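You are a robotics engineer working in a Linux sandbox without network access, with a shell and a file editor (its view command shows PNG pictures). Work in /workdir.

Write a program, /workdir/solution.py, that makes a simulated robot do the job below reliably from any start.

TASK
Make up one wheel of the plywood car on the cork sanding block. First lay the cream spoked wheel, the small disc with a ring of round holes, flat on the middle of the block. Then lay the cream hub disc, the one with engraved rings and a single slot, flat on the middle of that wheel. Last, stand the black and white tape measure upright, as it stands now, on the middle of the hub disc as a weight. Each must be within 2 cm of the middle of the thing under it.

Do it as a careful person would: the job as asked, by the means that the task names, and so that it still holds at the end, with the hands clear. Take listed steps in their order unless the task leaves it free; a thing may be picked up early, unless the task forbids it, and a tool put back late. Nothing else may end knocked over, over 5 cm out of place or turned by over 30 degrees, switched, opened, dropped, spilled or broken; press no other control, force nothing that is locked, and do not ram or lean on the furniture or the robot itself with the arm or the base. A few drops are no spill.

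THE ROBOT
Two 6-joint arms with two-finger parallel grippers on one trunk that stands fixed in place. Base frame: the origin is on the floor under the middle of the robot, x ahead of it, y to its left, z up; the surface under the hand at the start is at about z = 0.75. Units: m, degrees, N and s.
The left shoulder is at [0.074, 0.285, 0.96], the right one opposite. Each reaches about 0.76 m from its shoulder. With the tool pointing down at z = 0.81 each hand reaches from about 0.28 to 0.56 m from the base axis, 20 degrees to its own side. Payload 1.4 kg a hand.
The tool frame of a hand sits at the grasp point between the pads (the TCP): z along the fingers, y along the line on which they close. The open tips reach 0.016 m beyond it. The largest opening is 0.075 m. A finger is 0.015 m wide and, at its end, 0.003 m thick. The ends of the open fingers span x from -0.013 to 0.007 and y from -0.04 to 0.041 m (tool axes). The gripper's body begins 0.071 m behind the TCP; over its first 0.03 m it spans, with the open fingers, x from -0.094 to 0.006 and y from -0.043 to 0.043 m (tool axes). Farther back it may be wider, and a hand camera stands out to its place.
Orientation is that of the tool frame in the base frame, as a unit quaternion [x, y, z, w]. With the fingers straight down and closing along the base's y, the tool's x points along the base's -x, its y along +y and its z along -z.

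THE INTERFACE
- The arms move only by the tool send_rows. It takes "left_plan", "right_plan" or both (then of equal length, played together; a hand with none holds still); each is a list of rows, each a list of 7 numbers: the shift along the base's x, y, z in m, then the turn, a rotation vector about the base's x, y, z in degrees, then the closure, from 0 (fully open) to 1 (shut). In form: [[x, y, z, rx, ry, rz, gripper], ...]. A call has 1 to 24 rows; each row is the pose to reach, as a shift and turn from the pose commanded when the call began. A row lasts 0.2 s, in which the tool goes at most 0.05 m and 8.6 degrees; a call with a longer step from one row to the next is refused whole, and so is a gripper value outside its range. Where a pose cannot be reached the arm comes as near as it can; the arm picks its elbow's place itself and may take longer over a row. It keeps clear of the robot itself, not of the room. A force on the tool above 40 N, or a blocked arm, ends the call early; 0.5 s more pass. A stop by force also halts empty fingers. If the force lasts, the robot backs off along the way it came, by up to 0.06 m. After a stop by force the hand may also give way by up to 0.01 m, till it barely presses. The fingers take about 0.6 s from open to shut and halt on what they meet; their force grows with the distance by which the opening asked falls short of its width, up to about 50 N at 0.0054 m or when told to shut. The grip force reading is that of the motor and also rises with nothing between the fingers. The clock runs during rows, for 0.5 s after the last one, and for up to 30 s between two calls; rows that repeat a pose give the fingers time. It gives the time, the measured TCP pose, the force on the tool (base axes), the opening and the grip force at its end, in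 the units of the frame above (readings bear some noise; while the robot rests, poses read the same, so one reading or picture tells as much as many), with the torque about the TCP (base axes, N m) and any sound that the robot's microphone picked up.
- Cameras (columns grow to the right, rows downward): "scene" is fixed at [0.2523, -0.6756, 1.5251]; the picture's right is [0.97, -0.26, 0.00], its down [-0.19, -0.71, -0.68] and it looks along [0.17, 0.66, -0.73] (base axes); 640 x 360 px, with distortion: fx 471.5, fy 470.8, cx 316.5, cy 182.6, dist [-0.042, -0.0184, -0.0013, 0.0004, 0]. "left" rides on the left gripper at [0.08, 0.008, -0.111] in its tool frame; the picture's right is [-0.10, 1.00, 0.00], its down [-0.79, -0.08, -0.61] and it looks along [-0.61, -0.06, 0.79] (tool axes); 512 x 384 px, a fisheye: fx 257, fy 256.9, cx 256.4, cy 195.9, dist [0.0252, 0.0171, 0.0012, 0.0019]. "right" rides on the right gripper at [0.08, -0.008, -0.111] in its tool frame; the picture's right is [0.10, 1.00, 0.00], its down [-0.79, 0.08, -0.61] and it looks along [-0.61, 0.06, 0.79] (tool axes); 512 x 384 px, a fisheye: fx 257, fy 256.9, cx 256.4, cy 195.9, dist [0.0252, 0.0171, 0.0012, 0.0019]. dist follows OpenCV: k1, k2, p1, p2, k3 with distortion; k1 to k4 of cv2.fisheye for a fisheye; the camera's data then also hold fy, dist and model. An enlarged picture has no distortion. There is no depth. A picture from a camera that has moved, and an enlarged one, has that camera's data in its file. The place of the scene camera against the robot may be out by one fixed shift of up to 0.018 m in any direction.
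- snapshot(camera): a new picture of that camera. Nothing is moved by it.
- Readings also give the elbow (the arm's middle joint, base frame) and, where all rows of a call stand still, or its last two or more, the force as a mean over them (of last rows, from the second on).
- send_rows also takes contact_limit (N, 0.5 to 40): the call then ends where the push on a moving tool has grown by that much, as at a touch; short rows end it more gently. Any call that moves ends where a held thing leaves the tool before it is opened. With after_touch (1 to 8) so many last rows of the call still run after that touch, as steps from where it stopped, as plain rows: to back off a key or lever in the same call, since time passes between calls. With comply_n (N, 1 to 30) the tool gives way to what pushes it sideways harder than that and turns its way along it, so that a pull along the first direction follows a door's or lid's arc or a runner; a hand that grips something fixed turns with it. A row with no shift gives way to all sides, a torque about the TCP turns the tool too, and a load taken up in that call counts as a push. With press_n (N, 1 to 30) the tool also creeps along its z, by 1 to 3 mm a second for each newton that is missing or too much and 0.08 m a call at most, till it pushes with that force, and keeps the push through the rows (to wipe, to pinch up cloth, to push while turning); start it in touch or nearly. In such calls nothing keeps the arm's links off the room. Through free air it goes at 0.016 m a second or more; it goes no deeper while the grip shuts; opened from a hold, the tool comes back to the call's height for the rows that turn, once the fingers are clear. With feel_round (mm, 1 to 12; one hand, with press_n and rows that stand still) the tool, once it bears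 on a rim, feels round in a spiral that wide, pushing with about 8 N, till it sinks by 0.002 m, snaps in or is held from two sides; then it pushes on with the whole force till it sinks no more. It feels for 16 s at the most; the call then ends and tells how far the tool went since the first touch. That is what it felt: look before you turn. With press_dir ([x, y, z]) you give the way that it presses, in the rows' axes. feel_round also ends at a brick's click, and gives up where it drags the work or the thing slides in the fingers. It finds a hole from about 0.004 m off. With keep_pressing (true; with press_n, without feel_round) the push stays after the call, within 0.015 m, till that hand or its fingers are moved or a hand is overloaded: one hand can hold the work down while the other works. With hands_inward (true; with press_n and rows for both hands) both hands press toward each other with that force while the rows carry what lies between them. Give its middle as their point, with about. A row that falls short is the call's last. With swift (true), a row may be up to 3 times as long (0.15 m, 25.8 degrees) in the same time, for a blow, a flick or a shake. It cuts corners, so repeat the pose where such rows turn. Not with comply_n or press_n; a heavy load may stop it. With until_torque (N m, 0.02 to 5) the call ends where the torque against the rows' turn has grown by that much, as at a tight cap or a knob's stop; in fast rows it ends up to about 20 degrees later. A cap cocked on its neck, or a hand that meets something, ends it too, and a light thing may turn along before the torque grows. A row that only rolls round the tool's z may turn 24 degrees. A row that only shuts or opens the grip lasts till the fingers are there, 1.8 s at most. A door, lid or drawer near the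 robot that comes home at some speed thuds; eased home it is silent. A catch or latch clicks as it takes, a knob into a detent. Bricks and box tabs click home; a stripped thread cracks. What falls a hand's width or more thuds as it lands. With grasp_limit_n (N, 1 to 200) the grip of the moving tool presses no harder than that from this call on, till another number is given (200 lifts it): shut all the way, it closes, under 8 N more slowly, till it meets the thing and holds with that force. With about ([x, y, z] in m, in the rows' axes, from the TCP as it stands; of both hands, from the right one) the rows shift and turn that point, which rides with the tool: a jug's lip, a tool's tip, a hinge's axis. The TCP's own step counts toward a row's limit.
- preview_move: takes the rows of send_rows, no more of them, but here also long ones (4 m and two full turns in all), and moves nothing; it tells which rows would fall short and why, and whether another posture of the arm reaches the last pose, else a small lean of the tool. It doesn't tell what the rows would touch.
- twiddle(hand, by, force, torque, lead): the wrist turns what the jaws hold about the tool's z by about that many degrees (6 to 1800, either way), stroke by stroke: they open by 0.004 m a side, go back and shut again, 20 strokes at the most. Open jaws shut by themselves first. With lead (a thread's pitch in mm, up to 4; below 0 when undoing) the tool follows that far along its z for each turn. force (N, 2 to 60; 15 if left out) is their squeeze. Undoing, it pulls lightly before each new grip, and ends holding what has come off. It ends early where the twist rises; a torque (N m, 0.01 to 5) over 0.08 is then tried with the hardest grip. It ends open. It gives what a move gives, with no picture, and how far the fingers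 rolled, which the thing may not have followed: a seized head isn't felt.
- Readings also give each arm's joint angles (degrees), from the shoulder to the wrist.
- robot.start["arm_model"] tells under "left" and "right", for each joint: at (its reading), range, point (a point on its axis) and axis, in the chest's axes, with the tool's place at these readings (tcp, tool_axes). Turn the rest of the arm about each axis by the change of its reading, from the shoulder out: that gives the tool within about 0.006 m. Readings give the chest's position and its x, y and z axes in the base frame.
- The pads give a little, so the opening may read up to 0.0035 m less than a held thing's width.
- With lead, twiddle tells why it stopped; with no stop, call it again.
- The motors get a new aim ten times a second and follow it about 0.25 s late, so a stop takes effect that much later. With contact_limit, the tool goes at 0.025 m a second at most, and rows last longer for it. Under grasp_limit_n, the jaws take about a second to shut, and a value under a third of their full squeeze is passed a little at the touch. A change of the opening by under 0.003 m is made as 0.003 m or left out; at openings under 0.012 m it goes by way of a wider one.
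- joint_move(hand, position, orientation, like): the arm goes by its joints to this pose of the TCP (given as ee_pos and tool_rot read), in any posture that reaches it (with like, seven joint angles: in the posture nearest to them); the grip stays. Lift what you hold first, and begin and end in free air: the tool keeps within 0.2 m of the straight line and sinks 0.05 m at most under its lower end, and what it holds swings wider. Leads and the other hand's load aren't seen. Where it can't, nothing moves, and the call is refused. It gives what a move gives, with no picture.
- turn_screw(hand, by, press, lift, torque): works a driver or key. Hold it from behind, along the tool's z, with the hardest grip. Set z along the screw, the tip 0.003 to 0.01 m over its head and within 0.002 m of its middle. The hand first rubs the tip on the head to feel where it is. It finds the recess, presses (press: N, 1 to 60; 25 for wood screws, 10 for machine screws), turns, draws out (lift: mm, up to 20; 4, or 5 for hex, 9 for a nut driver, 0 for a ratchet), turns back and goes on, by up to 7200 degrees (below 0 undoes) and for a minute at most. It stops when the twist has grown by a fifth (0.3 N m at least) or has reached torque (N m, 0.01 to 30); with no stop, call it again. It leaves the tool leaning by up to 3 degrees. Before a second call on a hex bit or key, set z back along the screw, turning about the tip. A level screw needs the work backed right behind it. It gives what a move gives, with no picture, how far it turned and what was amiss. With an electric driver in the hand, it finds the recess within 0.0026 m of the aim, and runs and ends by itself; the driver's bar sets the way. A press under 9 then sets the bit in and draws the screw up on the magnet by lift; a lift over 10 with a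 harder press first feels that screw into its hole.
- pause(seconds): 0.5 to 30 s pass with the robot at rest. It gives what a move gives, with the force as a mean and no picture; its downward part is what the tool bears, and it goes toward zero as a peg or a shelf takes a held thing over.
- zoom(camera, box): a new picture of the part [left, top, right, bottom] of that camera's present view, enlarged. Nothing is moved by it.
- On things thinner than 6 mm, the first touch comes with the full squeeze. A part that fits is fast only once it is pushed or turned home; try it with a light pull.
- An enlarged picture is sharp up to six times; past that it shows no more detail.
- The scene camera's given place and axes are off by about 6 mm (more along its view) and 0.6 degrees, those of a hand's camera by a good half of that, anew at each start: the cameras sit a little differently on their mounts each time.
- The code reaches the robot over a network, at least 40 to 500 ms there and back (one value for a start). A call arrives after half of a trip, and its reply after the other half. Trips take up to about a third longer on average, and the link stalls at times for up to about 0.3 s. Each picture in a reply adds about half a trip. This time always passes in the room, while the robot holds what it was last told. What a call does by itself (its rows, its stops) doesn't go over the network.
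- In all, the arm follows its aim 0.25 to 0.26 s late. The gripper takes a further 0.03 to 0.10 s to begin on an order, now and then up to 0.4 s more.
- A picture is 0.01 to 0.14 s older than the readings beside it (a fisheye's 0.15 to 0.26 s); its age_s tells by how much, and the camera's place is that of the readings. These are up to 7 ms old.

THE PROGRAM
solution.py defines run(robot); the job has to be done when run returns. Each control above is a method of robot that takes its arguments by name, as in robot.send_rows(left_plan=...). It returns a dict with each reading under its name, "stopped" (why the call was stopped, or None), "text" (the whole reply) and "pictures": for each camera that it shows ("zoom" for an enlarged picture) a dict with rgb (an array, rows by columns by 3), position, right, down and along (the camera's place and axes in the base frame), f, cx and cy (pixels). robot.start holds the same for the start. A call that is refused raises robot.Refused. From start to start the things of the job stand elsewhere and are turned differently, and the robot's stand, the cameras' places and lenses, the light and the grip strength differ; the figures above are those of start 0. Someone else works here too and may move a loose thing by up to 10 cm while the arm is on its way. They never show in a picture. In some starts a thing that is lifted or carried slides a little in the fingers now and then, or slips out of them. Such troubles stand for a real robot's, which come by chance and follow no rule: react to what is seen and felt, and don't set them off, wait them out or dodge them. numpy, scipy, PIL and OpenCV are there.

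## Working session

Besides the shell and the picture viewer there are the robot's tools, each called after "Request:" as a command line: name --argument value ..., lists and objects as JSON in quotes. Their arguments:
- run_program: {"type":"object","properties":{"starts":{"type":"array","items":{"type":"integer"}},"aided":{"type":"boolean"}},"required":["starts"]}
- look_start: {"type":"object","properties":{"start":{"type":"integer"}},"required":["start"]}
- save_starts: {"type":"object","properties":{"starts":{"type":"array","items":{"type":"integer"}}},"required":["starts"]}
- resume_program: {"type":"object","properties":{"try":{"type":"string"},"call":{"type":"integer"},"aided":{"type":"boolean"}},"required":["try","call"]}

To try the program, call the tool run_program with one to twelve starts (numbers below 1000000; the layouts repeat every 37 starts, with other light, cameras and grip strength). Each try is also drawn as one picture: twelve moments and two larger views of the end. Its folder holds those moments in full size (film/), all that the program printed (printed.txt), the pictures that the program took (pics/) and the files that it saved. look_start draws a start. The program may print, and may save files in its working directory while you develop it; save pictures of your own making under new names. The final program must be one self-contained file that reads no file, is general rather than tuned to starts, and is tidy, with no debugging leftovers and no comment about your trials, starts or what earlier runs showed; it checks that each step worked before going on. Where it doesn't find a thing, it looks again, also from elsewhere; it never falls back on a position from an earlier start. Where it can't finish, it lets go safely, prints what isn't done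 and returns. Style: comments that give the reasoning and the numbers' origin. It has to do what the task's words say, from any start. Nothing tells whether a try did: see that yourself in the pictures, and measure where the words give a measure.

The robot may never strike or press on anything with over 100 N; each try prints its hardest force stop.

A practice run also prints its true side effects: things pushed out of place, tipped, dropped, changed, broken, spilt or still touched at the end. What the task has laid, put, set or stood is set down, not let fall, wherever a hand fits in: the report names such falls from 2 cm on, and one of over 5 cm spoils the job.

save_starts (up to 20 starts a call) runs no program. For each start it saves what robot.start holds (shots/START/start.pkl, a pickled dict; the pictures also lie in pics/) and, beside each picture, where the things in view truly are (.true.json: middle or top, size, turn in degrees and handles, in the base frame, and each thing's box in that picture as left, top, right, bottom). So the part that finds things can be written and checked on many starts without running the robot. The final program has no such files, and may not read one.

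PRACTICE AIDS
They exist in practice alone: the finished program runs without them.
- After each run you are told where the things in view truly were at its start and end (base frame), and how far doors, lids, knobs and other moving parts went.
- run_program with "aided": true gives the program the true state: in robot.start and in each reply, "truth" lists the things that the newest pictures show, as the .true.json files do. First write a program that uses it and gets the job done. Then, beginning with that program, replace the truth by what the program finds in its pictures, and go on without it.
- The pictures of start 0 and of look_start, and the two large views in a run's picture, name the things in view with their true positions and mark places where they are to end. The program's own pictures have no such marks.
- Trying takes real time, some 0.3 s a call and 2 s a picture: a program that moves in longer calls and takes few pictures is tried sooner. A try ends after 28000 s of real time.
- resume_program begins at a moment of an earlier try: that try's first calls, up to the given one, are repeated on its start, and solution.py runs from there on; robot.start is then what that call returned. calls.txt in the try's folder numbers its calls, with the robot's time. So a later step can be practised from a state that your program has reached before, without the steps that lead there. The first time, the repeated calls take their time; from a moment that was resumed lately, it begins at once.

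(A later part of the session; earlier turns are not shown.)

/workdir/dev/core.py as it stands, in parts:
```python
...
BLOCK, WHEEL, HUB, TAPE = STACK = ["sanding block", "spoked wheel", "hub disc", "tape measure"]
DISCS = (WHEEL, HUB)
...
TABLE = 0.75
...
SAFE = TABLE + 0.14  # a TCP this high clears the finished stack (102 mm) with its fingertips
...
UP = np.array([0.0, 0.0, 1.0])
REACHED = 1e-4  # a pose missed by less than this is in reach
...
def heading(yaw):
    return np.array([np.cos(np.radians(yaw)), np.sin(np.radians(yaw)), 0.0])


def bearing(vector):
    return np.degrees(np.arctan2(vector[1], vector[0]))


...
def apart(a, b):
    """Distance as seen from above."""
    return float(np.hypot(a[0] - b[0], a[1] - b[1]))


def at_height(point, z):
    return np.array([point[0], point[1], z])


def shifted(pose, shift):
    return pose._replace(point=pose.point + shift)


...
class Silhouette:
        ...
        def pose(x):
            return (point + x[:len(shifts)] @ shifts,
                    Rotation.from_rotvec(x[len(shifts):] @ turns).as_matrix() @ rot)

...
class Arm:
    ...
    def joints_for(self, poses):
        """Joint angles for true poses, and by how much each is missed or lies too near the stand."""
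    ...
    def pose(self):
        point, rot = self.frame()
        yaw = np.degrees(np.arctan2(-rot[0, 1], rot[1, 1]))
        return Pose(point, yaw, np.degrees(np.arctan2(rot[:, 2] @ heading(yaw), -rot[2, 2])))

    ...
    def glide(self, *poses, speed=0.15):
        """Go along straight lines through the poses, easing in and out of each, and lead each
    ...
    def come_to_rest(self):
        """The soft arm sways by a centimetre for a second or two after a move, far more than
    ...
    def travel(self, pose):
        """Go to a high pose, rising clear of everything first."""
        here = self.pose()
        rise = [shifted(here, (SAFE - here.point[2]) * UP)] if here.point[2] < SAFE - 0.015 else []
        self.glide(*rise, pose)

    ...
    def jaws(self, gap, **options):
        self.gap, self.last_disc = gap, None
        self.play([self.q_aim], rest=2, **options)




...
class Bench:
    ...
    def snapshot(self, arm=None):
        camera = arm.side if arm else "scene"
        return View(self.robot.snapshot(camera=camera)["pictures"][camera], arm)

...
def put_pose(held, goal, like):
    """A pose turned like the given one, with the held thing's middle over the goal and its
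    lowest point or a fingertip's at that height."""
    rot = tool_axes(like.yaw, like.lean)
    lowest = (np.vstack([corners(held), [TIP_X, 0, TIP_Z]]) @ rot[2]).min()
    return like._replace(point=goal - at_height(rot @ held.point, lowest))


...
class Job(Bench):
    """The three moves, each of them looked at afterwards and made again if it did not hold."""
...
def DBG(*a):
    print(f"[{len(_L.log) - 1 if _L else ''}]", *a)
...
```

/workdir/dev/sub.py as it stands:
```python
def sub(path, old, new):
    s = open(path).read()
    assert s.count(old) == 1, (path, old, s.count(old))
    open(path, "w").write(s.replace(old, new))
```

```bash
cd /workdir && cat > dev/inject_clutter.py <<'EOF'

# ==== DEV ONLY: drop each disc once among the loose parts
_run2 = run
def run(robot):
    rng = np.random.default_rng(int(abs(robot.start["left_ee_pos"][0]) * 1e5))
    left = {WHEEL: 1, HUB: 1, TAPE: 0}
    if rng.random() < ONE: left[DISCS[rng.integers(2)]] = 0
    parts = [t for t in robot.start["truth"] if t["name"] not in STACK and t["foot_top_z"][1] < 0.76 and t["centre"][0] < 0.66 and abs(t["centre"][1]) < 0.35]
    tall = [t for t in robot.start["truth"] if t["name"] not in DISCS and t["foot_top_z"][1] >= 0.765]
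    o = Job.set_down
    def set_down(s, arm, goal, put):
        name = arm.held.name
        if left[name] and goal[2] > TABLE + 0.02:
            left[name] -= 1
            for _ in range(400):
                t = parts[rng.integers(len(parts))]
                a, w = heading(t["yaw"]), heading(t["yaw"] + 90)
                spot = at_height(np.array(t["centre"]) + a * rng.uniform(-1, 1) * (t["size"][0] / 2 + 0.008) + w * rng.uniform(-1, 1) * (t["size"][1] / 2 + 0.012), TABLE + 0.018)
                if any(apart(spot, u["centre"]) < 0.075 + u["size"][0] / 4 for u in tall): continue
                ps = [put_pose(arm.held, spot, put._replace(yaw=y)) for y in range(-60, 61, 15)]
                m = arm.joints_for(ps)[1]
                if m.min() < REACHED: break
            else:
                DBG("DROP none"); return o(s, arm, goal, put)
            p = ps[int(np.argmin((m > REACHED) * 100 + np.abs(np.arange(9) - 4)))]
            arm.travel(p._replace(point=at_height(p.point, SAFE))); arm.glide(p, speed=0.08); arm.come_to_rest()
            arm.jaws(0.04); arm.glide(shifted(p, 0.02 * UP)); arm.jaws(0)
            tt = [x for x in robot.snapshot(camera="scene").get("truth", []) if x["name"] == name]
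            DBG("DROP", name, t["name"], [(np.round(np.array(x["centre"]) * 1000), x["tilt"]) for x in tt])
        o(s, arm, goal, put)
    Job.set_down = set_down
    try: _run2(robot)
    finally: Job.set_down = o
EOF
sed -i 's/tt = \[x for x in robot.snapshot/tt = [x for x in s.robot.snapshot/' dev/inject_clutter.py
bash dev/build.sh && (cat dev/core.py; echo "ONE = 0.5"; cat dev/inject_clutter.py) > solution.py; cat dev/build.sh; python - <<'EOF'
import pickle
log=pickle.load(open('/workdir/runs/027_start245/log.pkl','rb'))
print([(t['name'],t['centre'][:2]) for t in log[0][2]['truth']])
EOF
```

```text
1432 solution.py
#!/bin/bash
# dev build by default; "final" strips the DBG lines and leaves the log wrapper out
cd /workdir
P="src/a_head.py src/b_vis.py src/b2_solid.py src/c_arm.py src/d_bench.py src/e_job.py"
cat $P dev/logwrap.py > dev/core.py
if [ "$1" = final ]; then cat $P | grep -v '^ *DBG(' > solution.py; else cp dev/core.py solution.py; fi
python -c "import solution" && wc -l solution.py
[('spoked wheel', [0.535, -0.077]), ('sanding block', [0.395, -0.014]), ('hub disc', [0.486, -0.125]), ('tape measure', [0.441, 0.212]), ('axle bar', [0.58, -0.25]), ('floor plate', [0.597, -0.099]), ('seat side', [0.592, -0.076]), ('wing mirror', [0.605, -0.04]), ('side panel', [0.585, 0.09]), ('dashboard', [0.566, 0.041]), ('nose panel', [0.631, -0.25]), ('rear bumper', [0.579, -0.35]), ('windscreen frame', [0.585, 0.118]), ('console rib', [0.59, 0.04]), ('wing mirror', [0.566, 0.189]), ('cross brace', [0.649, -0.059])]
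```

Request:
run_program --starts '[250,251,252,253,254,255]' --aided true

```text
start 250: the program ran to its end; ended at 259 s after 211 calls; force stops 0; side effects: none; picture: runs/029_start250/film.png
truly, at the start (base frame, m): spoked wheel middle [0.501, -0.093, 0.751], turned 135.0 degrees; sanding block middle [0.373, 0.095, 0.765], turned -167.0 degrees; hub disc middle [0.402, -0.001, 0.751], turned 98.0 degrees; tape measure middle [0.49, 0.254, 0.783], turned 0.0 degrees; axle bar middle [0.58, -0.2, 0.751], turned -90.0 degrees; floor plate middle [0.597, -0.049, 0.754], turned -123.0 degrees; seat side middle [0.592, -0.026, 0.751], turned -68.0 degrees; side panel middle [0.585, 0.14, 0.807], turned 18.0 degrees; wing mirror middle [0.566, 0.239, 0.751], turned 40.0 degrees; windscreen frame middle [0.585, 0.169, 0.789], turned 108.0 degrees; nose panel middle [0.631, -0.2, 0.751], turned -90.0 degrees; rear bumper middle [0.579, -0.3, 0.751], turned -90.0 degrees; wing mirror middle [0.605, 0.01, 0.751], turned -116.0 degrees; side panel middle [0.58, 0.156, 0.757], turned 18.0 degrees; steering wheel middle [0.588, 0.155, 0.771], turned 108.0 degrees; spent plywood sheet middle [0.57, 0.375, 0.751], turned 7.0 degrees
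truly, at the end (base frame, m): spoked wheel middle [0.37, 0.095, 0.781], turned 114.0 degrees; sanding block middle [0.373, 0.095, 0.765], turned -167.0 degrees; hub disc middle [0.368, 0.093, 0.784], turned 98.0 degrees; tape measure middle [0.37, 0.094, 0.819], turned 0.0 degrees; display base middle [0.505, -0.555, 0.756], turned -90.0 degrees; instruction sheet middle [0.525, 0.565, 0.75], its own corners [[0.415, 0.631, 0.75], [0.425, 0.484, 0.751], [0.635, 0.499, 0.75], [0.625, 0.646, 0.75]], 100% lying open; spent plywood sheet middle [0.57, 0.375, 0.751], turned 7.0 degrees; wing mirror middle [0.566, 0.239, 0.751], turned 40.0 degrees; axle bar middle [0.58, -0.2, 0.751], turned -90.0 degrees; windscreen frame middle [0.585, 0.169, 0.789], turned 108.0 degrees; side panel middle [0.585, 0.14, 0.807], turned 18.0 degrees; side panel middle [0.58, 0.156, 0.757], turned 18.0 degrees; belly plate middle [0.622, 0.223, 0.751], turned -78.0 degrees; boot lid middle [0.629, 0.229, 0.757], turned -74.0 degrees; steering wheel middle [0.588, 0.155, 0.771], turned 108.0 degrees
Trouble: the spoked wheel has slipped out of the fingers

start 251: the program ran to its end; ended at 220 s after 179 calls; force stops 0; side effects: none; picture: runs/029_start251/film.png
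truly, at the start (base frame, m): spoked wheel middle [0.509, -0.077, 0.751], turned -63.0 degrees; sanding block middle [0.409, -0.045, 0.765], turned -130.0 degrees; hub disc middle [0.531, -0.147, 0.751], turned -38.0 degrees; tape measure middle [0.428, 0.047, 0.783], turned 0.0 degrees; side panel middle [0.585, 0.09, 0.807], turned 18.0 degrees; dashboard middle [0.566, 0.041, 0.751], turned -109.0 degrees; windscreen frame middle [0.585, 0.118, 0.789], turned 108.0 degrees; side panel middle [0.58, 0.106, 0.757], turned 18.0 degrees; steering wheel middle [0.588, 0.104, 0.771], turned 108.0 degrees; console rib middle [0.59, 0.04, 0.751], turned -99.0 degrees; wing mirror middle [0.566, 0.189, 0.751], turned 40.0 degrees; bulkhead middle [0.608, 0.098, 0.78], turned 108.0 degrees; wing mirror middle [0.605, -0.04, 0.751], turned -116.0 degrees; seat side middle [0.592, -0.076, 0.751], turned -68.0 degrees; axle bar middle [0.624, -0.002, 0.751], turned -102.0 degrees; belly plate middle [0.622, 0.173, 0.751], turned -78.0 degrees
truly, at the end (base frame, m): spoked wheel middle [0.409, -0.045, 0.781], turned -103.0 degrees; sanding block middle [0.409, -0.045, 0.765], turned -130.0 degrees; hub disc middle [0.41, -0.045, 0.784], turned 1.0 degrees; tape measure middle [0.407, -0.045, 0.819], turned 0.0 degrees; instruction sheet middle [0.525, 0.515, 0.75], its own corners [[0.415, 0.581, 0.75], [0.426, 0.434, 0.751], [0.635, 0.448, 0.75], [0.625, 0.596, 0.75]], 100% lying open; display base middle [0.505, -0.605, 0.756], turned -90.0 degrees; rear bumper middle [0.579, -0.35, 0.751], turned -90.0 degrees; spent plywood sheet middle [0.57, 0.325, 0.751], turned 7.0 degrees; front bumper middle [0.609, -0.41, 0.751], turned -90.0 degrees; axle bar middle [0.58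, -0.25, 0.751], turned -90.0 degrees; wing mirror middle [0.566, 0.189, 0.751], turned 40.0 degrees; nose panel middle [0.631, -0.25, 0.751], turned -90.0 degrees; wood chip middle [0.478, -0.076, 0.751], turned -102.0 degrees

start 252: the program ran to its end; ended at 231 s after 174 calls; force stops 0; side effects: none; picture: runs/029_start252/film.png
truly, at the start (base frame, m): spoked wheel middle [0.522, -0.254, 0.751], turned 147.0 degrees; sanding block middle [0.404, -0.013, 0.765], turned -83.0 degrees; hub disc middle [0.489, 0.016, 0.751], turned 121.0 degrees; tape measure middle [0.379, 0.222, 0.783], turned 0.0 degrees; display base middle [0.505, -0.605, 0.756], turned -90.0 degrees; side panel middle [0.585, 0.09, 0.807], turned 18.0 degrees; windscreen frame middle [0.585, 0.118, 0.789], turned 108.0 degrees; side panel middle [0.58, 0.106, 0.757], turned 18.0 degrees; steering wheel middle [0.588, 0.104, 0.771], turned 108.0 degrees; dashboard middle [0.566, 0.041, 0.751], turned -109.0 degrees; bulkhead middle [0.608, 0.098, 0.78], turned 108.0 degrees; front bumper middle [0.609, -0.41, 0.751], turned -90.0 degrees; console rib middle [0.59, 0.04, 0.751], turned -99.0 degrees; rear bumper middle [0.579, -0.35, 0.751], turned -90.0 degrees; belly plate middle [0.622, 0.173, 0.751], turned -78.0 degrees; bonnet middle [0.628, 0.168, 0.76], turned -89.0 degrees
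truly, at the end (base frame, m): spoked wheel middle [0.402, -0.014, 0.781], turned 168.0 degrees; sanding block middle [0.404, -0.013, 0.765], turned -83.0 degrees; hub disc middle [0.402, -0.015, 0.784], turned 126.0 degrees; tape measure middle [0.399, -0.013, 0.819], turned 1.0 degrees; instruction sheet middle [0.525, 0.515, 0.75], its own corners [[0.415, 0.581, 0.75], [0.426, 0.434, 0.751], [0.635, 0.448, 0.75], [0.625, 0.596, 0.75]], 100% lying open; display base middle [0.505, -0.605, 0.756], turned -90.0 degrees; spent plywood sheet middle [0.57, 0.325, 0.751], turned 7.0 degrees; rear bumper middle [0.579, -0.35, 0.751], turned -90.0 degrees; front bumper middle [0.609, -0.41, 0.751], turned -90.0 degrees; axle bar middle [0.58, -0.25, 0.751], turned -90.0 degrees; wing mirror middle [0.566, 0.189, 0.751], turned 40.0 degrees; nose panel middle [0.631, -0.25, 0.751], turned -90.0 degrees

start 253: the program ran to its end; ended at 346 s after 259 calls; force stops 0; side effects: none; picture: runs/029_start253/film.png
truly, at the start (base frame, m): spoked wheel middle [0.37, -0.297, 0.751], turned -143.0 degrees; sanding block middle [0.389, -0.028, 0.765], turned -135.0 degrees; hub disc middle [0.491, -0.197, 0.751], turned -66.0 degrees; tape measure middle [0.449, 0.185, 0.783], turned 0.0 degrees; side panel middle [0.585, 0.04, 0.807], turned 18.0 degrees; axle bar middle [0.58, -0.3, 0.751], turned -90.0 degrees; floor plate middle [0.597, -0.149, 0.754], turned -123.0 degrees; windscreen frame middle [0.585, 0.068, 0.789], turned 108.0 degrees; seat side middle [0.592, -0.126, 0.751], turned -68.0 degrees; dashboard middle [0.566, -0.009, 0.751], turned -109.0 degrees; side panel middle [0.58, 0.056, 0.757], turned 18.0 degrees; wing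 mirror middle [0.566, 0.139, 0.751], turned 40.0 degrees; console rib middle [0.59, -0.01, 0.751], turned -99.0 degrees; bulkhead middle [0.608, 0.048, 0.78], turned 108.0 degrees; rear bumper middle [0.579, -0.4, 0.751], turned -90.0 degrees; wing mirror middle [0.605, -0.09, 0.751], turned -116.0 degrees
truly, at the end (base frame, m): spoked wheel middle [0.39, -0.027, 0.781], turned 107.0 degrees; sanding block middle [0.389, -0.028, 0.765], turned -135.0 degrees; hub disc middle [0.391, -0.028, 0.784], turned -156.0 degrees; tape measure middle [0.389, -0.025, 0.819], turned 1.0 degrees; instruction sheet middle [0.525, 0.465, 0.75], its own corners [[0.415, 0.531, 0.75], [0.426, 0.384, 0.751], [0.635, 0.398, 0.75], [0.625, 0.546, 0.75]], 100% lying open; rear bumper middle [0.579, -0.4, 0.751], turned -90.0 degrees; axle bar middle [0.573, -0.305, 0.751], turned -77.0 degrees; display base middle [0.505, -0.655, 0.756], turned -90.0 degrees; spent plywood sheet middle [0.57, 0.275, 0.751], turned 7.0 degrees; front bumper middle [0.609, -0.46, 0.751], turned -90.0 degrees; nose panel middle [0.631, -0.3, 0.751], turned -90.0 degrees
Trouble: the spoked wheel has slipped out of the fingers
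Trouble: the hub disc has slipped out of the fingers

start 254: the program ran to its end; ended at 697 s after 571 calls; force stops 0; side effects: wheel on the floor; wheel was dropped, not set down; wheel doesn't lie flat; picture: runs/029_start254/film.png
truly, at the start (base frame, m): spoked wheel middle [0.412, -0.184, 0.751], turned -165.0 degrees; sanding block middle [0.394, 0.013, 0.765], turned -87.0 degrees; hub disc middle [0.48, 0.019, 0.751], turned 53.0 degrees; tape measure middle [0.502, 0.231, 0.783], turned 0.0 degrees; side panel middle [0.585, 0.09, 0.807], turned 18.0 degrees; windscreen frame middle [0.585, 0.118, 0.789], turned 108.0 degrees; wing mirror middle [0.566, 0.189, 0.751], turned 40.0 degrees; side panel middle [0.58, 0.106, 0.757], turned 18.0 degrees; steering wheel middle [0.588, 0.104, 0.771], turned 108.0 degrees; bulkhead middle [0.608, 0.098, 0.78], turned 108.0 degrees; dashboard middle [0.566, 0.041, 0.751], turned -109.0 degrees; console rib middle [0.59, 0.04, 0.751], turned -99.0 degrees; belly plate middle [0.622, 0.173, 0.751], turned -78.0 degrees; spent plywood sheet middle [0.57, 0.325, 0.751], turned 7.0 degrees; bonnet middle [0.628, 0.168, 0.76], turned -89.0 degrees; boot lid middle [0.629, 0.179, 0.757], turned -74.0 degrees
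truly, at the end (base frame, m): sanding block middle [0.394, 0.013, 0.765], turned -87.0 degrees; hub disc middle [0.48, 0.019, 0.751], turned 53.0 degrees; tape measure middle [0.502, 0.231, 0.783], turned 0.0 degrees; instruction sheet middle [0.525, 0.515, 0.75], its own corners [[0.415, 0.581, 0.75], [0.426, 0.434, 0.751], [0.635, 0.448, 0.75], [0.625, 0.596, 0.75]], 100% lying open; display base middle [0.505, -0.605, 0.756], turned -90.0 degrees; spent plywood sheet middle [0.57, 0.325, 0.751], turned 7.0 degrees; rear bumper middle [0.579, -0.35, 0.751], turned -90.0 degrees; front bumper middle [0.609, -0.41, 0.751], turned -90.0 degrees; axle bar middle [0.58, -0.25, 0.751], turned -90.0 degrees; wing mirror middle [0.566, 0.189, 0.751], turned 40.0 degrees; nose panel middle [0.631, -0.25, 0.751], turned -90.0 degrees
he held thing left the tool; the commanded pose is now the measured one
Trouble: the spoked wheel is no longer where it was
Trouble: no camera shows the spoked wheel
Trouble: no camera shows the spoked wheel
Trouble: no camera shows the spoked wheel
Trouble: no camera shows the spoked wheel
Trouble: no camera shows the spoked wheel
The spoked wheel is NOT in its place on the sanding block.
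The hub disc is NOT in its place on the spoked wheel.
The tape measure is NOT in its place on the hub disc.

start 255: the program ran to its end; ended at 201 s after 173 calls; force stops 0; side effects: none; picture: runs/029_start255/film.png
truly, at the start (base frame, m): spoked wheel middle [0.56, -0.156, 0.751], turned 177.0 degrees; sanding block middle [0.369, -0.062, 0.765], turned -49.0 degrees; hub disc middle [0.507, -0.118, 0.751], turned -26.0 degrees; tape measure middle [0.444, 0.039, 0.783], turned 0.0 degrees; side panel middle [0.585, 0.09, 0.807], turned 18.0 degrees; windscreen frame middle [0.585, 0.118, 0.789], turned 108.0 degrees; side panel middle [0.58, 0.106, 0.757], turned 18.0 degrees; steering wheel middle [0.588, 0.104, 0.771], turned 108.0 degrees; dashboard middle [0.566, 0.041, 0.751], turned -109.0 degrees; steering column middle [0.598, 0.106, 0.771], turned 18.0 degrees; bulkhead middle [0.608, 0.098, 0.78], turned 108.0 degrees; console rib middle [0.59, 0.04, 0.751], turned -99.0 degrees; display base middle [0.505, -0.605, 0.756], turned -90.0 degrees; belly plate middle [0.622, 0.173, 0.751], turned -78.0 degrees; bonnet middle [0.628, 0.168, 0.76], turned -89.0 degrees; boot lid middle [0.629, 0.179, 0.757], turned -74.0 degrees
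truly, at the end (base frame, m): spoked wheel middle [0.369, -0.065, 0.781], turned 177.0 degrees; sanding block middle [0.369, -0.062, 0.765], turned -49.0 degrees; hub disc middle [0.369, -0.064, 0.784], turned 4.0 degrees; tape measure middle [0.366, -0.063, 0.819], turned 0.0 degrees; instruction sheet middle [0.525, 0.515, 0.75], its own corners [[0.415, 0.581, 0.75], [0.426, 0.434, 0.751], [0.635, 0.448, 0.75], [0.625, 0.596, 0.75]], 100% lying open; display base middle [0.505, -0.605, 0.756], turned -90.0 degrees; rear bumper middle [0.579, -0.35, 0.751], turned -90.0 degrees; spent plywood sheet middle [0.57, 0.325, 0.751], turned 7.0 degrees; front bumper middle [0.609, -0.41, 0.751], turned -90.0 degrees; axle bar middle [0.58, -0.25, 0.751], turned -90.0 degrees; wing mirror middle [0.566, 0.189, 0.751], turned 40.0 degrees; nose panel middle [0.631, -0.25, 0.751], turned -90.0 degrees
```

```bash
cd /workdir && grep -h DROP runs/029_*/out.txt; grep -nE "grip|put|held|width|routes|Trouble" runs/029_start254/out.txt | head -12; python - <<'EOF'
import pickle, numpy as np
np.set_printoptions(precision=0, suppress=True, linewidth=200)
log=pickle.load(open('/workdir/runs/029_start254/log.pkl','rb'))
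i0=next(i for i,(n,k,r) in enumerate(log) if r.get('stopped'))
for i in range(i0-8,i0+4):
    n,k,r=log[i]
    t=[(np.array(t['centre'])*1000,t['tilt']) for t in r.get('truth') or [] if t['name']=='spoked wheel']
    print(i,n,len(k.get('right_plan',[])),r.get('time_s'),np.array(r.get('right_ee_pos',[0]))*1000,r.get('right_gripper_width'),r.get('stopped'),t,[x for x in r if 'sound' in x or 'heard' in x])
EOF
```

```text
[81] DROP spoked wheel rear bumper [(array([ 575., -295.,  754.]), 0)]
[159] DROP none
[78] DROP none
[124] DROP none
[118] DROP none
[76] DROP spoked wheel axle bar [(array([ 565., -279.,  753.]), 7)]
[157] DROP hub disc axle bar [(array([ 561., -288.,  753.]), 8)]
[75] DROP none
[107] DROP none
26:[52]  grip right 0.1 [ 411.3 -183.8  765.6] 50 0
29:[63]   width 0.03
30:[63]  put [395.3  10.1 796. ] 45 0.1
31:[63]   routes [4.5 2.  3.2 3.1 3.9 4.9]
32:[65]   held spoked wheel moved [-0.4 -0.  -0.3] at [ 407.4 -183.8  796. ] tilt 0.7 0.03 False
33:Trouble: the right arm stopped in row 7 (right hand): the held thing left the tool; the commanded pose is now the measured one
43:[85]  grip left 3.3 [ 406.3 -165.8  770.8] -50 25
46:[96]   width 0.03
47:[96]  put [393.3   6.8 797. ] -50 1.7
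48:[96]   routes [1.  2.  2.1 3.1 3.9 4.9]
49:[98]   held spoked wheel moved [ 0.4 -1.2  0. ] at [ 406.7 -168.9  790.7] tilt 0.2 0.03 False
51:Trouble: the left arm stopped in row 7 (left hand): the held thing left the tool; the commanded pose is now the measured one
58 send_rows 6 80.9 [ 411. -180.  774.] 0.0441 None [(array([ 412., -184.,  751.]), 0)] []
59 send_rows 5 82.7 [ 412. -179.  767.] 0.0441 None [(array([ 412., -184.,  751.]), 0)] []
60 send_rows 3 84.1 [ 412. -179.  766.] 0.0441 None [(array([ 412., -184.,  751.]), 0)] []
61 pause 0 85.4 [ 412. -179.  766.] 0.0441 None [(array([ 412., -184.,  751.]), 0)] []
62 zoom 0 None [0] None None [(array([ 412., -184.,  751.]), 0)] []
63 send_rows 3 88.2 [ 411. -179.  766.] 0.03 None [(array([ 412., -184.,  751.]), 0)] []
64 send_rows 7 90.5 [ 409. -180.  811.] 0.03 None [(array([ 410., -185.,  796.]), 1)] []
65 zoom 0 None [0] None None [(array([ 410., -185.,  796.]), 1)] []
66 send_rows 16 93.6 [ 394. -108.  813.] 0.0131 stopped in row 7 (right hand): the held thing left the tool; the commanded pose is now the measured one [(array([ 410., -160.,  751.]), 0)] []
67 send_rows 3 95.3 [ 393. -108.  813.] 0.0384 None [(array([ 410., -160.,  751.]), 0)] []
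68 send_rows 9 97.9 [ 391. -110.  888.] 0.0384 None [(array([ 410., -160.,  751.]), 0)] []
69 send_rows 19 103.1 [ 269. -420.  946.] 0.075 None [(array([ 410., -160.,  751.]), 0)] []
```

```bash
cd /workdir && sed -n 44,56p runs/029_start254/out.txt; python - <<'EOF'
import pickle, numpy as np
np.set_printoptions(precision=0, suppress=True, linewidth=200)
log=pickle.load(open('/workdir/runs/029_start254/log.pkl','rb'))
for i in range(94,112):
    n,k,r=log[i]
    t=[(np.array(t['centre'])*1000,t['tilt']) for t in r.get('truth') or [] if t['name']=='spoked wheel']
    print(i,n,len(k.get('left_plan',[])),r.get('time_s'),np.array(r.get('left_ee_pos',[0]))*1000,r.get('left_gripper_width'),r.get('stopped'),t,[l for l in r['text'].splitlines() if 'thud' in l or 'sound' in l or 'hear' in l])
EOF
```

```text
[90] disc left spoked wheel raw [ 408.5 -168.4  755.7] 0.44 cal [ 407.1 -167.7  754.5] 0.27 True
[95]   touch miss along, across, up [ 0.3  0.7 -0.3] tool [ 4.2 -0.7 14.9] roll 0.06 F [-2.3, 1.7, 3.2]
[96]   width 0.03
[96]  put [393.3   6.8 797. ] -50 1.7
[96]   routes [1.  2.  2.1 3.1 3.9 4.9]
[98]   held spoked wheel moved [ 0.4 -1.2  0. ] at [ 406.7 -168.9  790.7] tilt 0.2 0.03 False
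[101] solid left sanding block [392.8   6.4 765. ] 93 0.85
Trouble: the left arm stopped in row 7 (left hand): the held thing left the tool; the commanded pose is now the measured one
[104] STEP spoked wheel arm costs [4. 4.] t 152.2
[107] solid left sanding block [391.5   9.2 765. ] 92 0.86
[107] solid left tape measure [503.6 228.4 783.8] -2 0.64
[109] disc left hub disc raw [479.   14.  752.8] 0.36 cal [479.   13.7 752.8] 0.31 True
[112]  review 0 [0. 0. 0.] tilt 0.0 cream 0
94 pause 0 135.6 [ 405. -174.  779.] 0.0441 None [(array([ 410., -160.,  751.]), 0)] []
95 zoom 0 None [0] None None [(array([ 410., -160.,  751.]), 0)] []
96 send_rows 3 138.9 [ 406. -176.  779.] 0.03 None [(array([ 410., -162.,  751.]), 0)] []
97 send_rows 7 141.2 [ 406. -174.  817.] 0.03 None [(array([ 410., -161.,  788.]), 0)] []
98 zoom 0 None [0] None None [(array([ 410., -161.,  788.]), 0)] []
99 send_rows 12 144.8 [352. -33. 820.] 0.03 None [(array([353., -22., 794.]), 0)] []
100 pause 0 146.1 [352. -33. 820.] 0.03 None [(array([353., -21., 794.]), 0)] []
101 snapshot 0 None [0] None None [(array([353., -21., 794.]), 0)] []
102 send_rows 20 149.3 [376.  -5. 898.] 0.0141 stopped in row 7 (left hand): the held thing left the tool; the commanded pose is now the measured one [(array([-271., -314.,   16.]), 87)] ['heard: thud, thud, thud']
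103 send_rows 3 150.9 [375.  -5. 898.] 0.0391 None [(array([-924.,  323.,   15.]), 90)] []
104 send_rows 3 152.2 [375.  -6. 898.] 0.0391 None [(array([-1396.,   796.,    15.]), 90)] []
105 send_rows 8 155.3 [382.  12. 895.] 0.075 None [(array([-1741.,  1173.,    14.]), 123)] []
106 pause 0 156.5 [382.  12. 895.] 0.075 None [(array([-1741.,  1173.,    14.]), 123)] []
107 snapshot 0 None [0] None None [(array([-1741.,  1173.,    14.]), 123)] []
108 zoom 0 None [0] None None [(array([-1741.,  1173.,    14.]), 123)] []
109 zoom 0 None [0] None None [(array([-1741.,  1173.,    14.]), 123)] []
110 zoom 0 None [0] None None [(array([-1741.,  1173.,    14.]), 123)] []
111 zoom 0 None [0] None None [(array([-1741.,  1173.,    14.]), 123)] []
```

View /workdir/runs/029_start254/film.png

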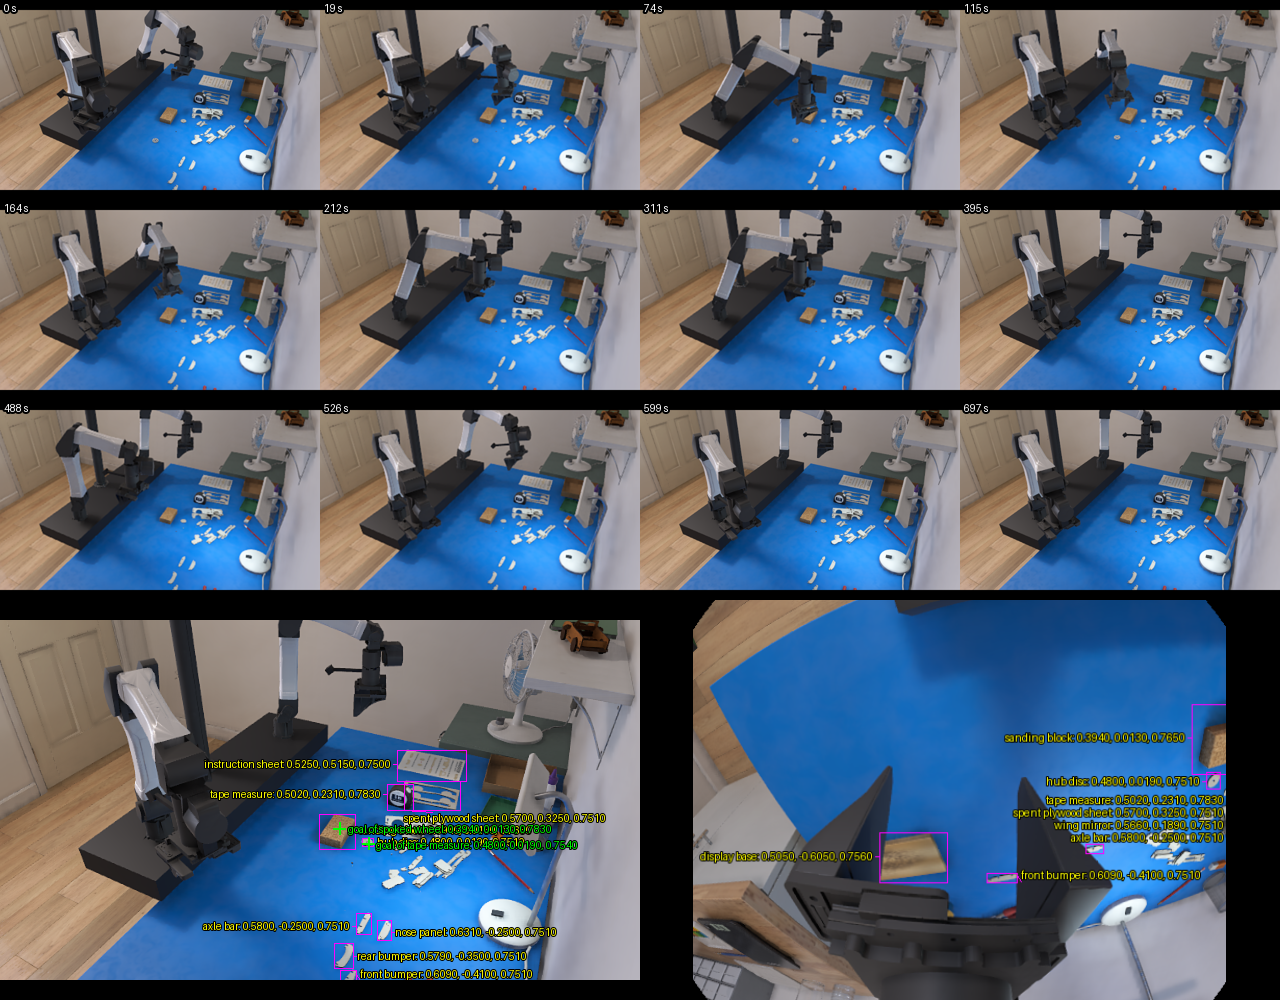

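```bash
cd /workdir && PYTHONPATH=dev python - <<'EOF'
from sub import sub
f='dev/inject_clutter.py'
sub(f,'''t["centre"][0] < 0.66 and abs(t["centre"][1]) < 0.35]''','''t["centre"][0] < 0.66 and abs(t["centre"][1]) < 0.22 and t["size"][1] > 0.018]''')
sub(f,'''(t["size"][0] / 2 + 0.008) + w * rng.uniform(-1, 1) * (t["size"][1] / 2 + 0.012), TABLE + 0.018)''','''(t["size"][0] / 2 + 0.004) + w * rng.uniform(-1, 1) * (t["size"][1] / 2 + 0.008), TABLE + 0.012)''')
sub(f,'''ps = [put_pose(arm.held, spot, put._replace(yaw=y)) for y in range(-60, 61, 15)]''','''y0 = bearing(spot - arm.pivots[0]); ps = [put_pose(arm.held, spot, put._replace(yaw=y0, lean=l)) for l in range(0, 36, 5)]''')
sub(f,'''            p = ps[int(np.argmin((m > REACHED) * 100 + np.abs(np.arange(9) - 4)))]
            arm.travel(p._replace(point=at_height(p.point, SAFE))); arm.glide(p, speed=0.08); arm.come_to_rest()''','''            p = ps[int(np.argmax(m < REACHED))]
            z = 0.86 if apart(s.things[TAPE].point, (p.point + arm.pose().point) / 2) < 0.13 else 0.82
            arm.glide(*(x._replace(point=at_height(x.point, z)) for x in (arm.pose(), p))); arm.glide(p, speed=0.08); arm.come_to_rest()''')
EOF
(cat dev/core.py; echo "ONE = 0.0"; cat dev/inject_clutter.py) > solution.py
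```

```text
(no output)
```

Request:
run_program --starts '[250,251,252,253,255,256]' --aided true

```text
start 250: the program ran to its end; ended at 223 s after 174 calls; force stops 0; side effects: none; picture: runs/030_start250/film.png
truly, at the start (base frame, m): spoked wheel middle [0.501, -0.093, 0.751], turned 135.0 degrees; sanding block middle [0.373, 0.095, 0.765], turned -167.0 degrees; hub disc middle [0.402, -0.001, 0.751], turned 98.0 degrees; tape measure middle [0.49, 0.254, 0.783], turned 0.0 degrees; axle bar middle [0.58, -0.2, 0.751], turned -90.0 degrees; floor plate middle [0.597, -0.049, 0.754], turned -123.0 degrees; seat side middle [0.592, -0.026, 0.751], turned -68.0 degrees; side panel middle [0.585, 0.14, 0.807], turned 18.0 degrees; wing mirror middle [0.566, 0.239, 0.751], turned 40.0 degrees; windscreen frame middle [0.585, 0.169, 0.789], turned 108.0 degrees; nose panel middle [0.631, -0.2, 0.751], turned -90.0 degrees; rear bumper middle [0.579, -0.3, 0.751], turned -90.0 degrees; wing mirror middle [0.605, 0.01, 0.751], turned -116.0 degrees; side panel middle [0.58, 0.156, 0.757], turned 18.0 degrees; steering wheel middle [0.588, 0.155, 0.771], turned 108.0 degrees; spent plywood sheet middle [0.57, 0.375, 0.751], turned 7.0 degrees
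truly, at the end (base frame, m): spoked wheel middle [0.593, -0.006, 0.754], turned 144.0 degrees; sanding block middle [0.373, 0.095, 0.765], turned -167.0 degrees; hub disc middle [0.402, -0.001, 0.751], turned 98.0 degrees; tape measure middle [0.49, 0.254, 0.783], turned 0.0 degrees; display base middle [0.505, -0.555, 0.756], turned -90.0 degrees; instruction sheet middle [0.525, 0.565, 0.75], its own corners [[0.415, 0.631, 0.75], [0.425, 0.484, 0.751], [0.635, 0.499, 0.75], [0.625, 0.646, 0.75]], 100% lying open; spent plywood sheet middle [0.57, 0.375, 0.751], turned 7.0 degrees; wing mirror middle [0.566, 0.239, 0.751], turned 40.0 degrees; axle bar middle [0.58, -0.2, 0.751], turned -90.0 degrees; windscreen frame middle [0.585, 0.169, 0.789], turned 108.0 degrees; side panel middle [0.585, 0.14, 0.807], turned 18.0 degrees; side panel middle [0.58, 0.156, 0.757], turned 18.0 degrees; belly plate middle [0.622, 0.223, 0.751], turned -78.0 degrees; boot lid middle [0.629, 0.229, 0.757], turned -74.0 degrees; steering wheel middle [0.588, 0.155, 0.771], turned 108.0 degrees
spoked wheel has slipped out of the fingers
Trouble: the spoked wheel is out of the right arm's reach
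Trouble: the spoked wheel is out of the right arm's reach
Trouble: the spoked wheel is out of the right arm's reach
Trouble: the spoked wheel is out of the right arm's reach
Trouble: the spoked wheel is out of the right arm's reach
The spoked wheel is NOT in its place on the sanding block.
The hub disc is NOT in its place on the spoked wheel.
The tape measure is NOT in its place on the hub disc.

start 251: the program ran to its end; ended at 341 s after 285 calls; force stops 0; side effects: none; picture: runs/030_start251/film.png
truly, at the start (base frame, m): spoked wheel middle [0.509, -0.077, 0.751], turned -63.0 degrees; sanding block middle [0.409, -0.045, 0.765], turned -130.0 degrees; hub disc middle [0.531, -0.147, 0.751], turned -38.0 degrees; tape measure middle [0.428, 0.047, 0.783], turned 0.0 degrees; side panel middle [0.585, 0.09, 0.807], turned 18.0 degrees; dashboard middle [0.566, 0.041, 0.751], turned -109.0 degrees; windscreen frame middle [0.585, 0.118, 0.789], turned 108.0 degrees; side panel middle [0.58, 0.106, 0.757], turned 18.0 degrees; steering wheel middle [0.588, 0.104, 0.771], turned 108.0 degrees; console rib middle [0.59, 0.04, 0.751], turned -99.0 degrees; wing mirror middle [0.566, 0.189, 0.751], turned 40.0 degrees; bulkhead middle [0.608, 0.098, 0.78], turned 108.0 degrees; wing mirror middle [0.605, -0.04, 0.751], turned -116.0 degrees; seat side middle [0.592, -0.076, 0.751], turned -68.0 degrees; axle bar middle [0.624, -0.002, 0.751], turned -102.0 degrees; belly plate middle [0.622, 0.173, 0.751], turned -78.0 degrees
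truly, at the end (base frame, m): spoked wheel middle [0.406, -0.044, 0.781], turned -168.0 degrees; sanding block middle [0.409, -0.045, 0.765], turned -130.0 degrees; hub disc middle [0.403, -0.044, 0.784], turned 58.0 degrees; tape measure middle [0.403, -0.043, 0.819], turned 0.0 degrees; instruction sheet middle [0.525, 0.515, 0.75], its own corners [[0.415, 0.581, 0.75], [0.426, 0.434, 0.751], [0.635, 0.448, 0.75], [0.625, 0.596, 0.75]], 100% lying open; display base middle [0.505, -0.605, 0.756], turned -90.0 degrees; rear bumper middle [0.579, -0.35, 0.751], turned -90.0 degrees; spent plywood sheet middle [0.57, 0.325, 0.751], turned 7.0 degrees; front bumper middle [0.609, -0.41, 0.751], turned -90.0 degrees; axle bar middle [0.58, -0.25, 0.751], turned -90.0 degrees; wing mirror middle [0.566, 0.189, 0.751], turned 40.0 degrees; nose panel middle [0.631, -0.25, 0.751], turned -90.0 degrees
Trouble: the spoked wheel has slipped out of the fingers
Trouble: the hub disc has slipped out of the fingers

start 252: the program ran to its end; ended at 301 s after 223 calls; force stops 0; side effects: roof was pushed out of place; side left was pushed out of place; boot lid was pushed out of place; picture: runs/030_start252/film.png
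truly, at the start (base frame, m): spoked wheel middle [0.522, -0.254, 0.751], turned 147.0 degrees; sanding block middle [0.404, -0.013, 0.765], turned -83.0 degrees; hub disc middle [0.489, 0.016, 0.751], turned 121.0 degrees; tape measure middle [0.379, 0.222, 0.783], turned 0.0 degrees; display base middle [0.505, -0.605, 0.756], turned -90.0 degrees; side panel middle [0.585, 0.09, 0.807], turned 18.0 degrees; windscreen frame middle [0.585, 0.118, 0.789], turned 108.0 degrees; side panel middle [0.58, 0.106, 0.757], turned 18.0 degrees; steering wheel middle [0.588, 0.104, 0.771], turned 108.0 degrees; dashboard middle [0.566, 0.041, 0.751], turned -109.0 degrees; bulkhead middle [0.608, 0.098, 0.78], turned 108.0 degrees; front bumper middle [0.609, -0.41, 0.751], turned -90.0 degrees; console rib middle [0.59, 0.04, 0.751], turned -99.0 degrees; rear bumper middle [0.579, -0.35, 0.751], turned -90.0 degrees; belly plate middle [0.622, 0.173, 0.751], turned -78.0 degrees; bonnet middle [0.628, 0.168, 0.76], turned -89.0 degrees
truly, at the end (base frame, m): spoked wheel middle [0.403, -0.013, 0.781], turned -178.0 degrees; sanding block middle [0.404, -0.013, 0.765], turned -83.0 degrees; hub disc middle [0.403, -0.015, 0.784], turned -168.0 degrees; tape measure middle [0.402, -0.014, 0.819], turned 0.0 degrees; instruction sheet middle [0.525, 0.515, 0.75], its own corners [[0.415, 0.581, 0.75], [0.426, 0.434, 0.751], [0.635, 0.448, 0.75], [0.625, 0.596, 0.75]], 100% lying open; display base middle [0.505, -0.605, 0.756], turned -90.0 degrees; spent plywood sheet middle [0.57, 0.325, 0.751], turned 7.0 degrees; rear bumper middle [0.579, -0.35, 0.751], turned -90.0 degrees; front bumper middle [0.609, -0.41, 0.751], turned -90.0 degrees; axle bar middle [0.58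, -0.25, 0.751], turned -90.0 degrees; wing mirror middle [0.566, 0.189, 0.751], turned 40.0 degrees; nose panel middle [0.631, -0.25, 0.751], turned -90.0 degrees
Trouble: the hub disc has slipped out of the fingers

start 253: the program ran to its end; ended at 314 s after 252 calls; force stops 0; side effects: none; picture: runs/030_start253/film.png
truly, at the start (base frame, m): spoked wheel middle [0.37, -0.297, 0.751], turned -143.0 degrees; sanding block middle [0.389, -0.028, 0.765], turned -135.0 degrees; hub disc middle [0.491, -0.197, 0.751], turned -66.0 degrees; tape measure middle [0.449, 0.185, 0.783], turned 0.0 degrees; side panel middle [0.585, 0.04, 0.807], turned 18.0 degrees; axle bar middle [0.58, -0.3, 0.751], turned -90.0 degrees; floor plate middle [0.597, -0.149, 0.754], turned -123.0 degrees; windscreen frame middle [0.585, 0.068, 0.789], turned 108.0 degrees; seat side middle [0.592, -0.126, 0.751], turned -68.0 degrees; dashboard middle [0.566, -0.009, 0.751], turned -109.0 degrees; side panel middle [0.58, 0.056, 0.757], turned 18.0 degrees; wing mirror middle [0.566, 0.139, 0.751], turned 40.0 degrees; console rib middle [0.59, -0.01, 0.751], turned -99.0 degrees; bulkhead middle [0.608, 0.048, 0.78], turned 108.0 degrees; rear bumper middle [0.579, -0.4, 0.751], turned -90.0 degrees; wing mirror middle [0.605, -0.09, 0.751], turned -116.0 degrees
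truly, at the end (base frame, m): spoked wheel middle [0.391, -0.023, 0.781], turned -156.0 degrees; sanding block middle [0.388, -0.027, 0.765], turned -135.0 degrees; hub disc middle [0.391, -0.022, 0.784], turned -95.0 degrees; tape measure middle [0.387, -0.019, 0.819], turned 1.0 degrees; instruction sheet middle [0.525, 0.465, 0.75], its own corners [[0.415, 0.531, 0.75], [0.426, 0.384, 0.751], [0.635, 0.398, 0.75], [0.625, 0.546, 0.75]], 100% lying open; rear bumper middle [0.579, -0.4, 0.751], turned -90.0 degrees; display base middle [0.505, -0.655, 0.756], turned -90.0 degrees; axle bar middle [0.58, -0.3, 0.751], turned -90.0 degrees; front bumper middle [0.609, -0.46, 0.751], turned -90.0 degrees; spent plywood sheet middle [0.57, 0.275, 0.751], turned 7.0 degrees; nose panel middle [0.631, -0.3, 0.751], turned -90.0 degrees
Trouble: the spoked wheel has slipped out of the fingers
Trouble: the hub disc has slipped out of the fingers

start 255: the program ran to its end; ended at 208 s after 178 calls; force stops 0; side effects: none; picture: runs/030_start255/film.png
truly, at the start (base frame, m): spoked wheel middle [0.56, -0.156, 0.751], turned 177.0 degrees; sanding block middle [0.369, -0.062, 0.765], turned -49.0 degrees; hub disc middle [0.507, -0.118, 0.751], turned -26.0 degrees; tape measure middle [0.444, 0.039, 0.783], turned 0.0 degrees; side panel middle [0.585, 0.09, 0.807], turned 18.0 degrees; windscreen frame middle [0.585, 0.118, 0.789], turned 108.0 degrees; side panel middle [0.58, 0.106, 0.757], turned 18.0 degrees; steering wheel middle [0.588, 0.104, 0.771], turned 108.0 degrees; dashboard middle [0.566, 0.041, 0.751], turned -109.0 degrees; steering column middle [0.598, 0.106, 0.771], turned 18.0 degrees; bulkhead middle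 [0.608, 0.098, 0.78], turned 108.0 degrees; console rib middle [0.59, 0.04, 0.751], turned -99.0 degrees; display base middle [0.505, -0.605, 0.756], turned -90.0 degrees; belly plate middle [0.622, 0.173, 0.751], turned -78.0 degrees; bonnet middle [0.628, 0.168, 0.76], turned -89.0 degrees; boot lid middle [0.629, 0.179, 0.757], turned -74.0 degrees
truly, at the end (base frame, m): spoked wheel middle [0.369, -0.065, 0.781], turned -176.0 degrees; sanding block middle [0.369, -0.062, 0.765], turned -49.0 degrees; hub disc middle [0.367, -0.065, 0.784], turned 4.0 degrees; tape measure middle [0.363, -0.063, 0.819], turned 0.0 degrees; instruction sheet middle [0.525, 0.515, 0.75], its own corners [[0.415, 0.581, 0.75], [0.426, 0.434, 0.751], [0.635, 0.448, 0.75], [0.625, 0.596, 0.75]], 100% lying open; display base middle [0.505, -0.605, 0.756], turned -90.0 degrees; spent plywood sheet middle [0.57, 0.325, 0.751], turned 7.0 degrees; rear bumper middle [0.579, -0.35, 0.751], turned -90.0 degrees; front bumper middle [0.609, -0.41, 0.751], turned -90.0 degrees; axle bar middle [0.58, -0.25, 0.751], turned -90.0 degrees; wing mirror middle [0.566, 0.189, 0.751], turned 40.0 degrees; nose panel middle [0.631, -0.25, 0.751], turned -90.0 degrees

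start 256: the program ran to its end; ended at 394 s after 305 calls; force stops 0; side effects: none; picture: runs/030_start256/film.png
truly, at the start (base frame, m): spoked wheel middle [0.437, -0.096, 0.751], turned -43.0 degrees; sanding block middle [0.388, 0.003, 0.765], turned 158.0 degrees; hub disc middle [0.529, -0.033, 0.751], turned -138.0 degrees; tape measure middle [0.423, 0.182, 0.783], turned 0.0 degrees; side panel middle [0.585, 0.09, 0.807], turned 18.0 degrees; windscreen frame middle [0.585, 0.118, 0.789], turned 108.0 degrees; wing mirror middle [0.566, 0.189, 0.751], turned 40.0 degrees; steering wheel middle [0.588, 0.104, 0.771], turned 108.0 degrees; side panel middle [0.58, 0.106, 0.757], turned 18.0 degrees; steering column middle [0.598, 0.106, 0.771], turned 18.0 degrees; bulkhead middle [0.608, 0.098, 0.78], turned 108.0 degrees; dashboard middle [0.566, 0.041, 0.751], turned -109.0 degrees; spent plywood sheet middle [0.57, 0.325, 0.751], turned 7.0 degrees; console rib middle [0.59, 0.04, 0.751], turned -99.0 degrees; belly plate middle [0.622, 0.173, 0.751], turned -78.0 degrees; bonnet middle [0.628, 0.168, 0.76], turned -89.0 degrees
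truly, at the end (base frame, m): spoked wheel middle [0.333, 0.036, 0.781], turned -64.0 degrees; sanding block middle [0.332, 0.035, 0.765], turned 158.0 degrees; hub disc middle [0.333, 0.036, 0.784], turned -129.0 degrees; tape measure middle [0.335, 0.035, 0.819], turned 0.0 degrees; instruction sheet middle [0.525, 0.515, 0.75], its own corners [[0.415, 0.581, 0.75], [0.426, 0.434, 0.751], [0.635, 0.448, 0.75], [0.625, 0.596, 0.75]], 100% lying open; display base middle [0.505, -0.605, 0.756], turned -90.0 degrees; spent plywood sheet middle [0.57, 0.325, 0.751], turned 7.0 degrees; rear bumper middle [0.579, -0.35, 0.751], turned -90.0 degrees; front bumper middle [0.609, -0.41, 0.751], turned -90.0 degrees; axle bar middle [0.58, -0.25, 0.751], turned -90.0 degrees; wing mirror middle [0.566, 0.189, 0.751], turned 40.0 degrees
Trouble: the right arm stopped in row 10 (right hand): the held thing left the tool; the commanded pose is now the measured one
Trouble: the spoked wheel has slipped out of the fingers
Trouble: the left arm stopped in row 15 (left hand): the held thing left the tool; the commanded pose is now the measured one
```

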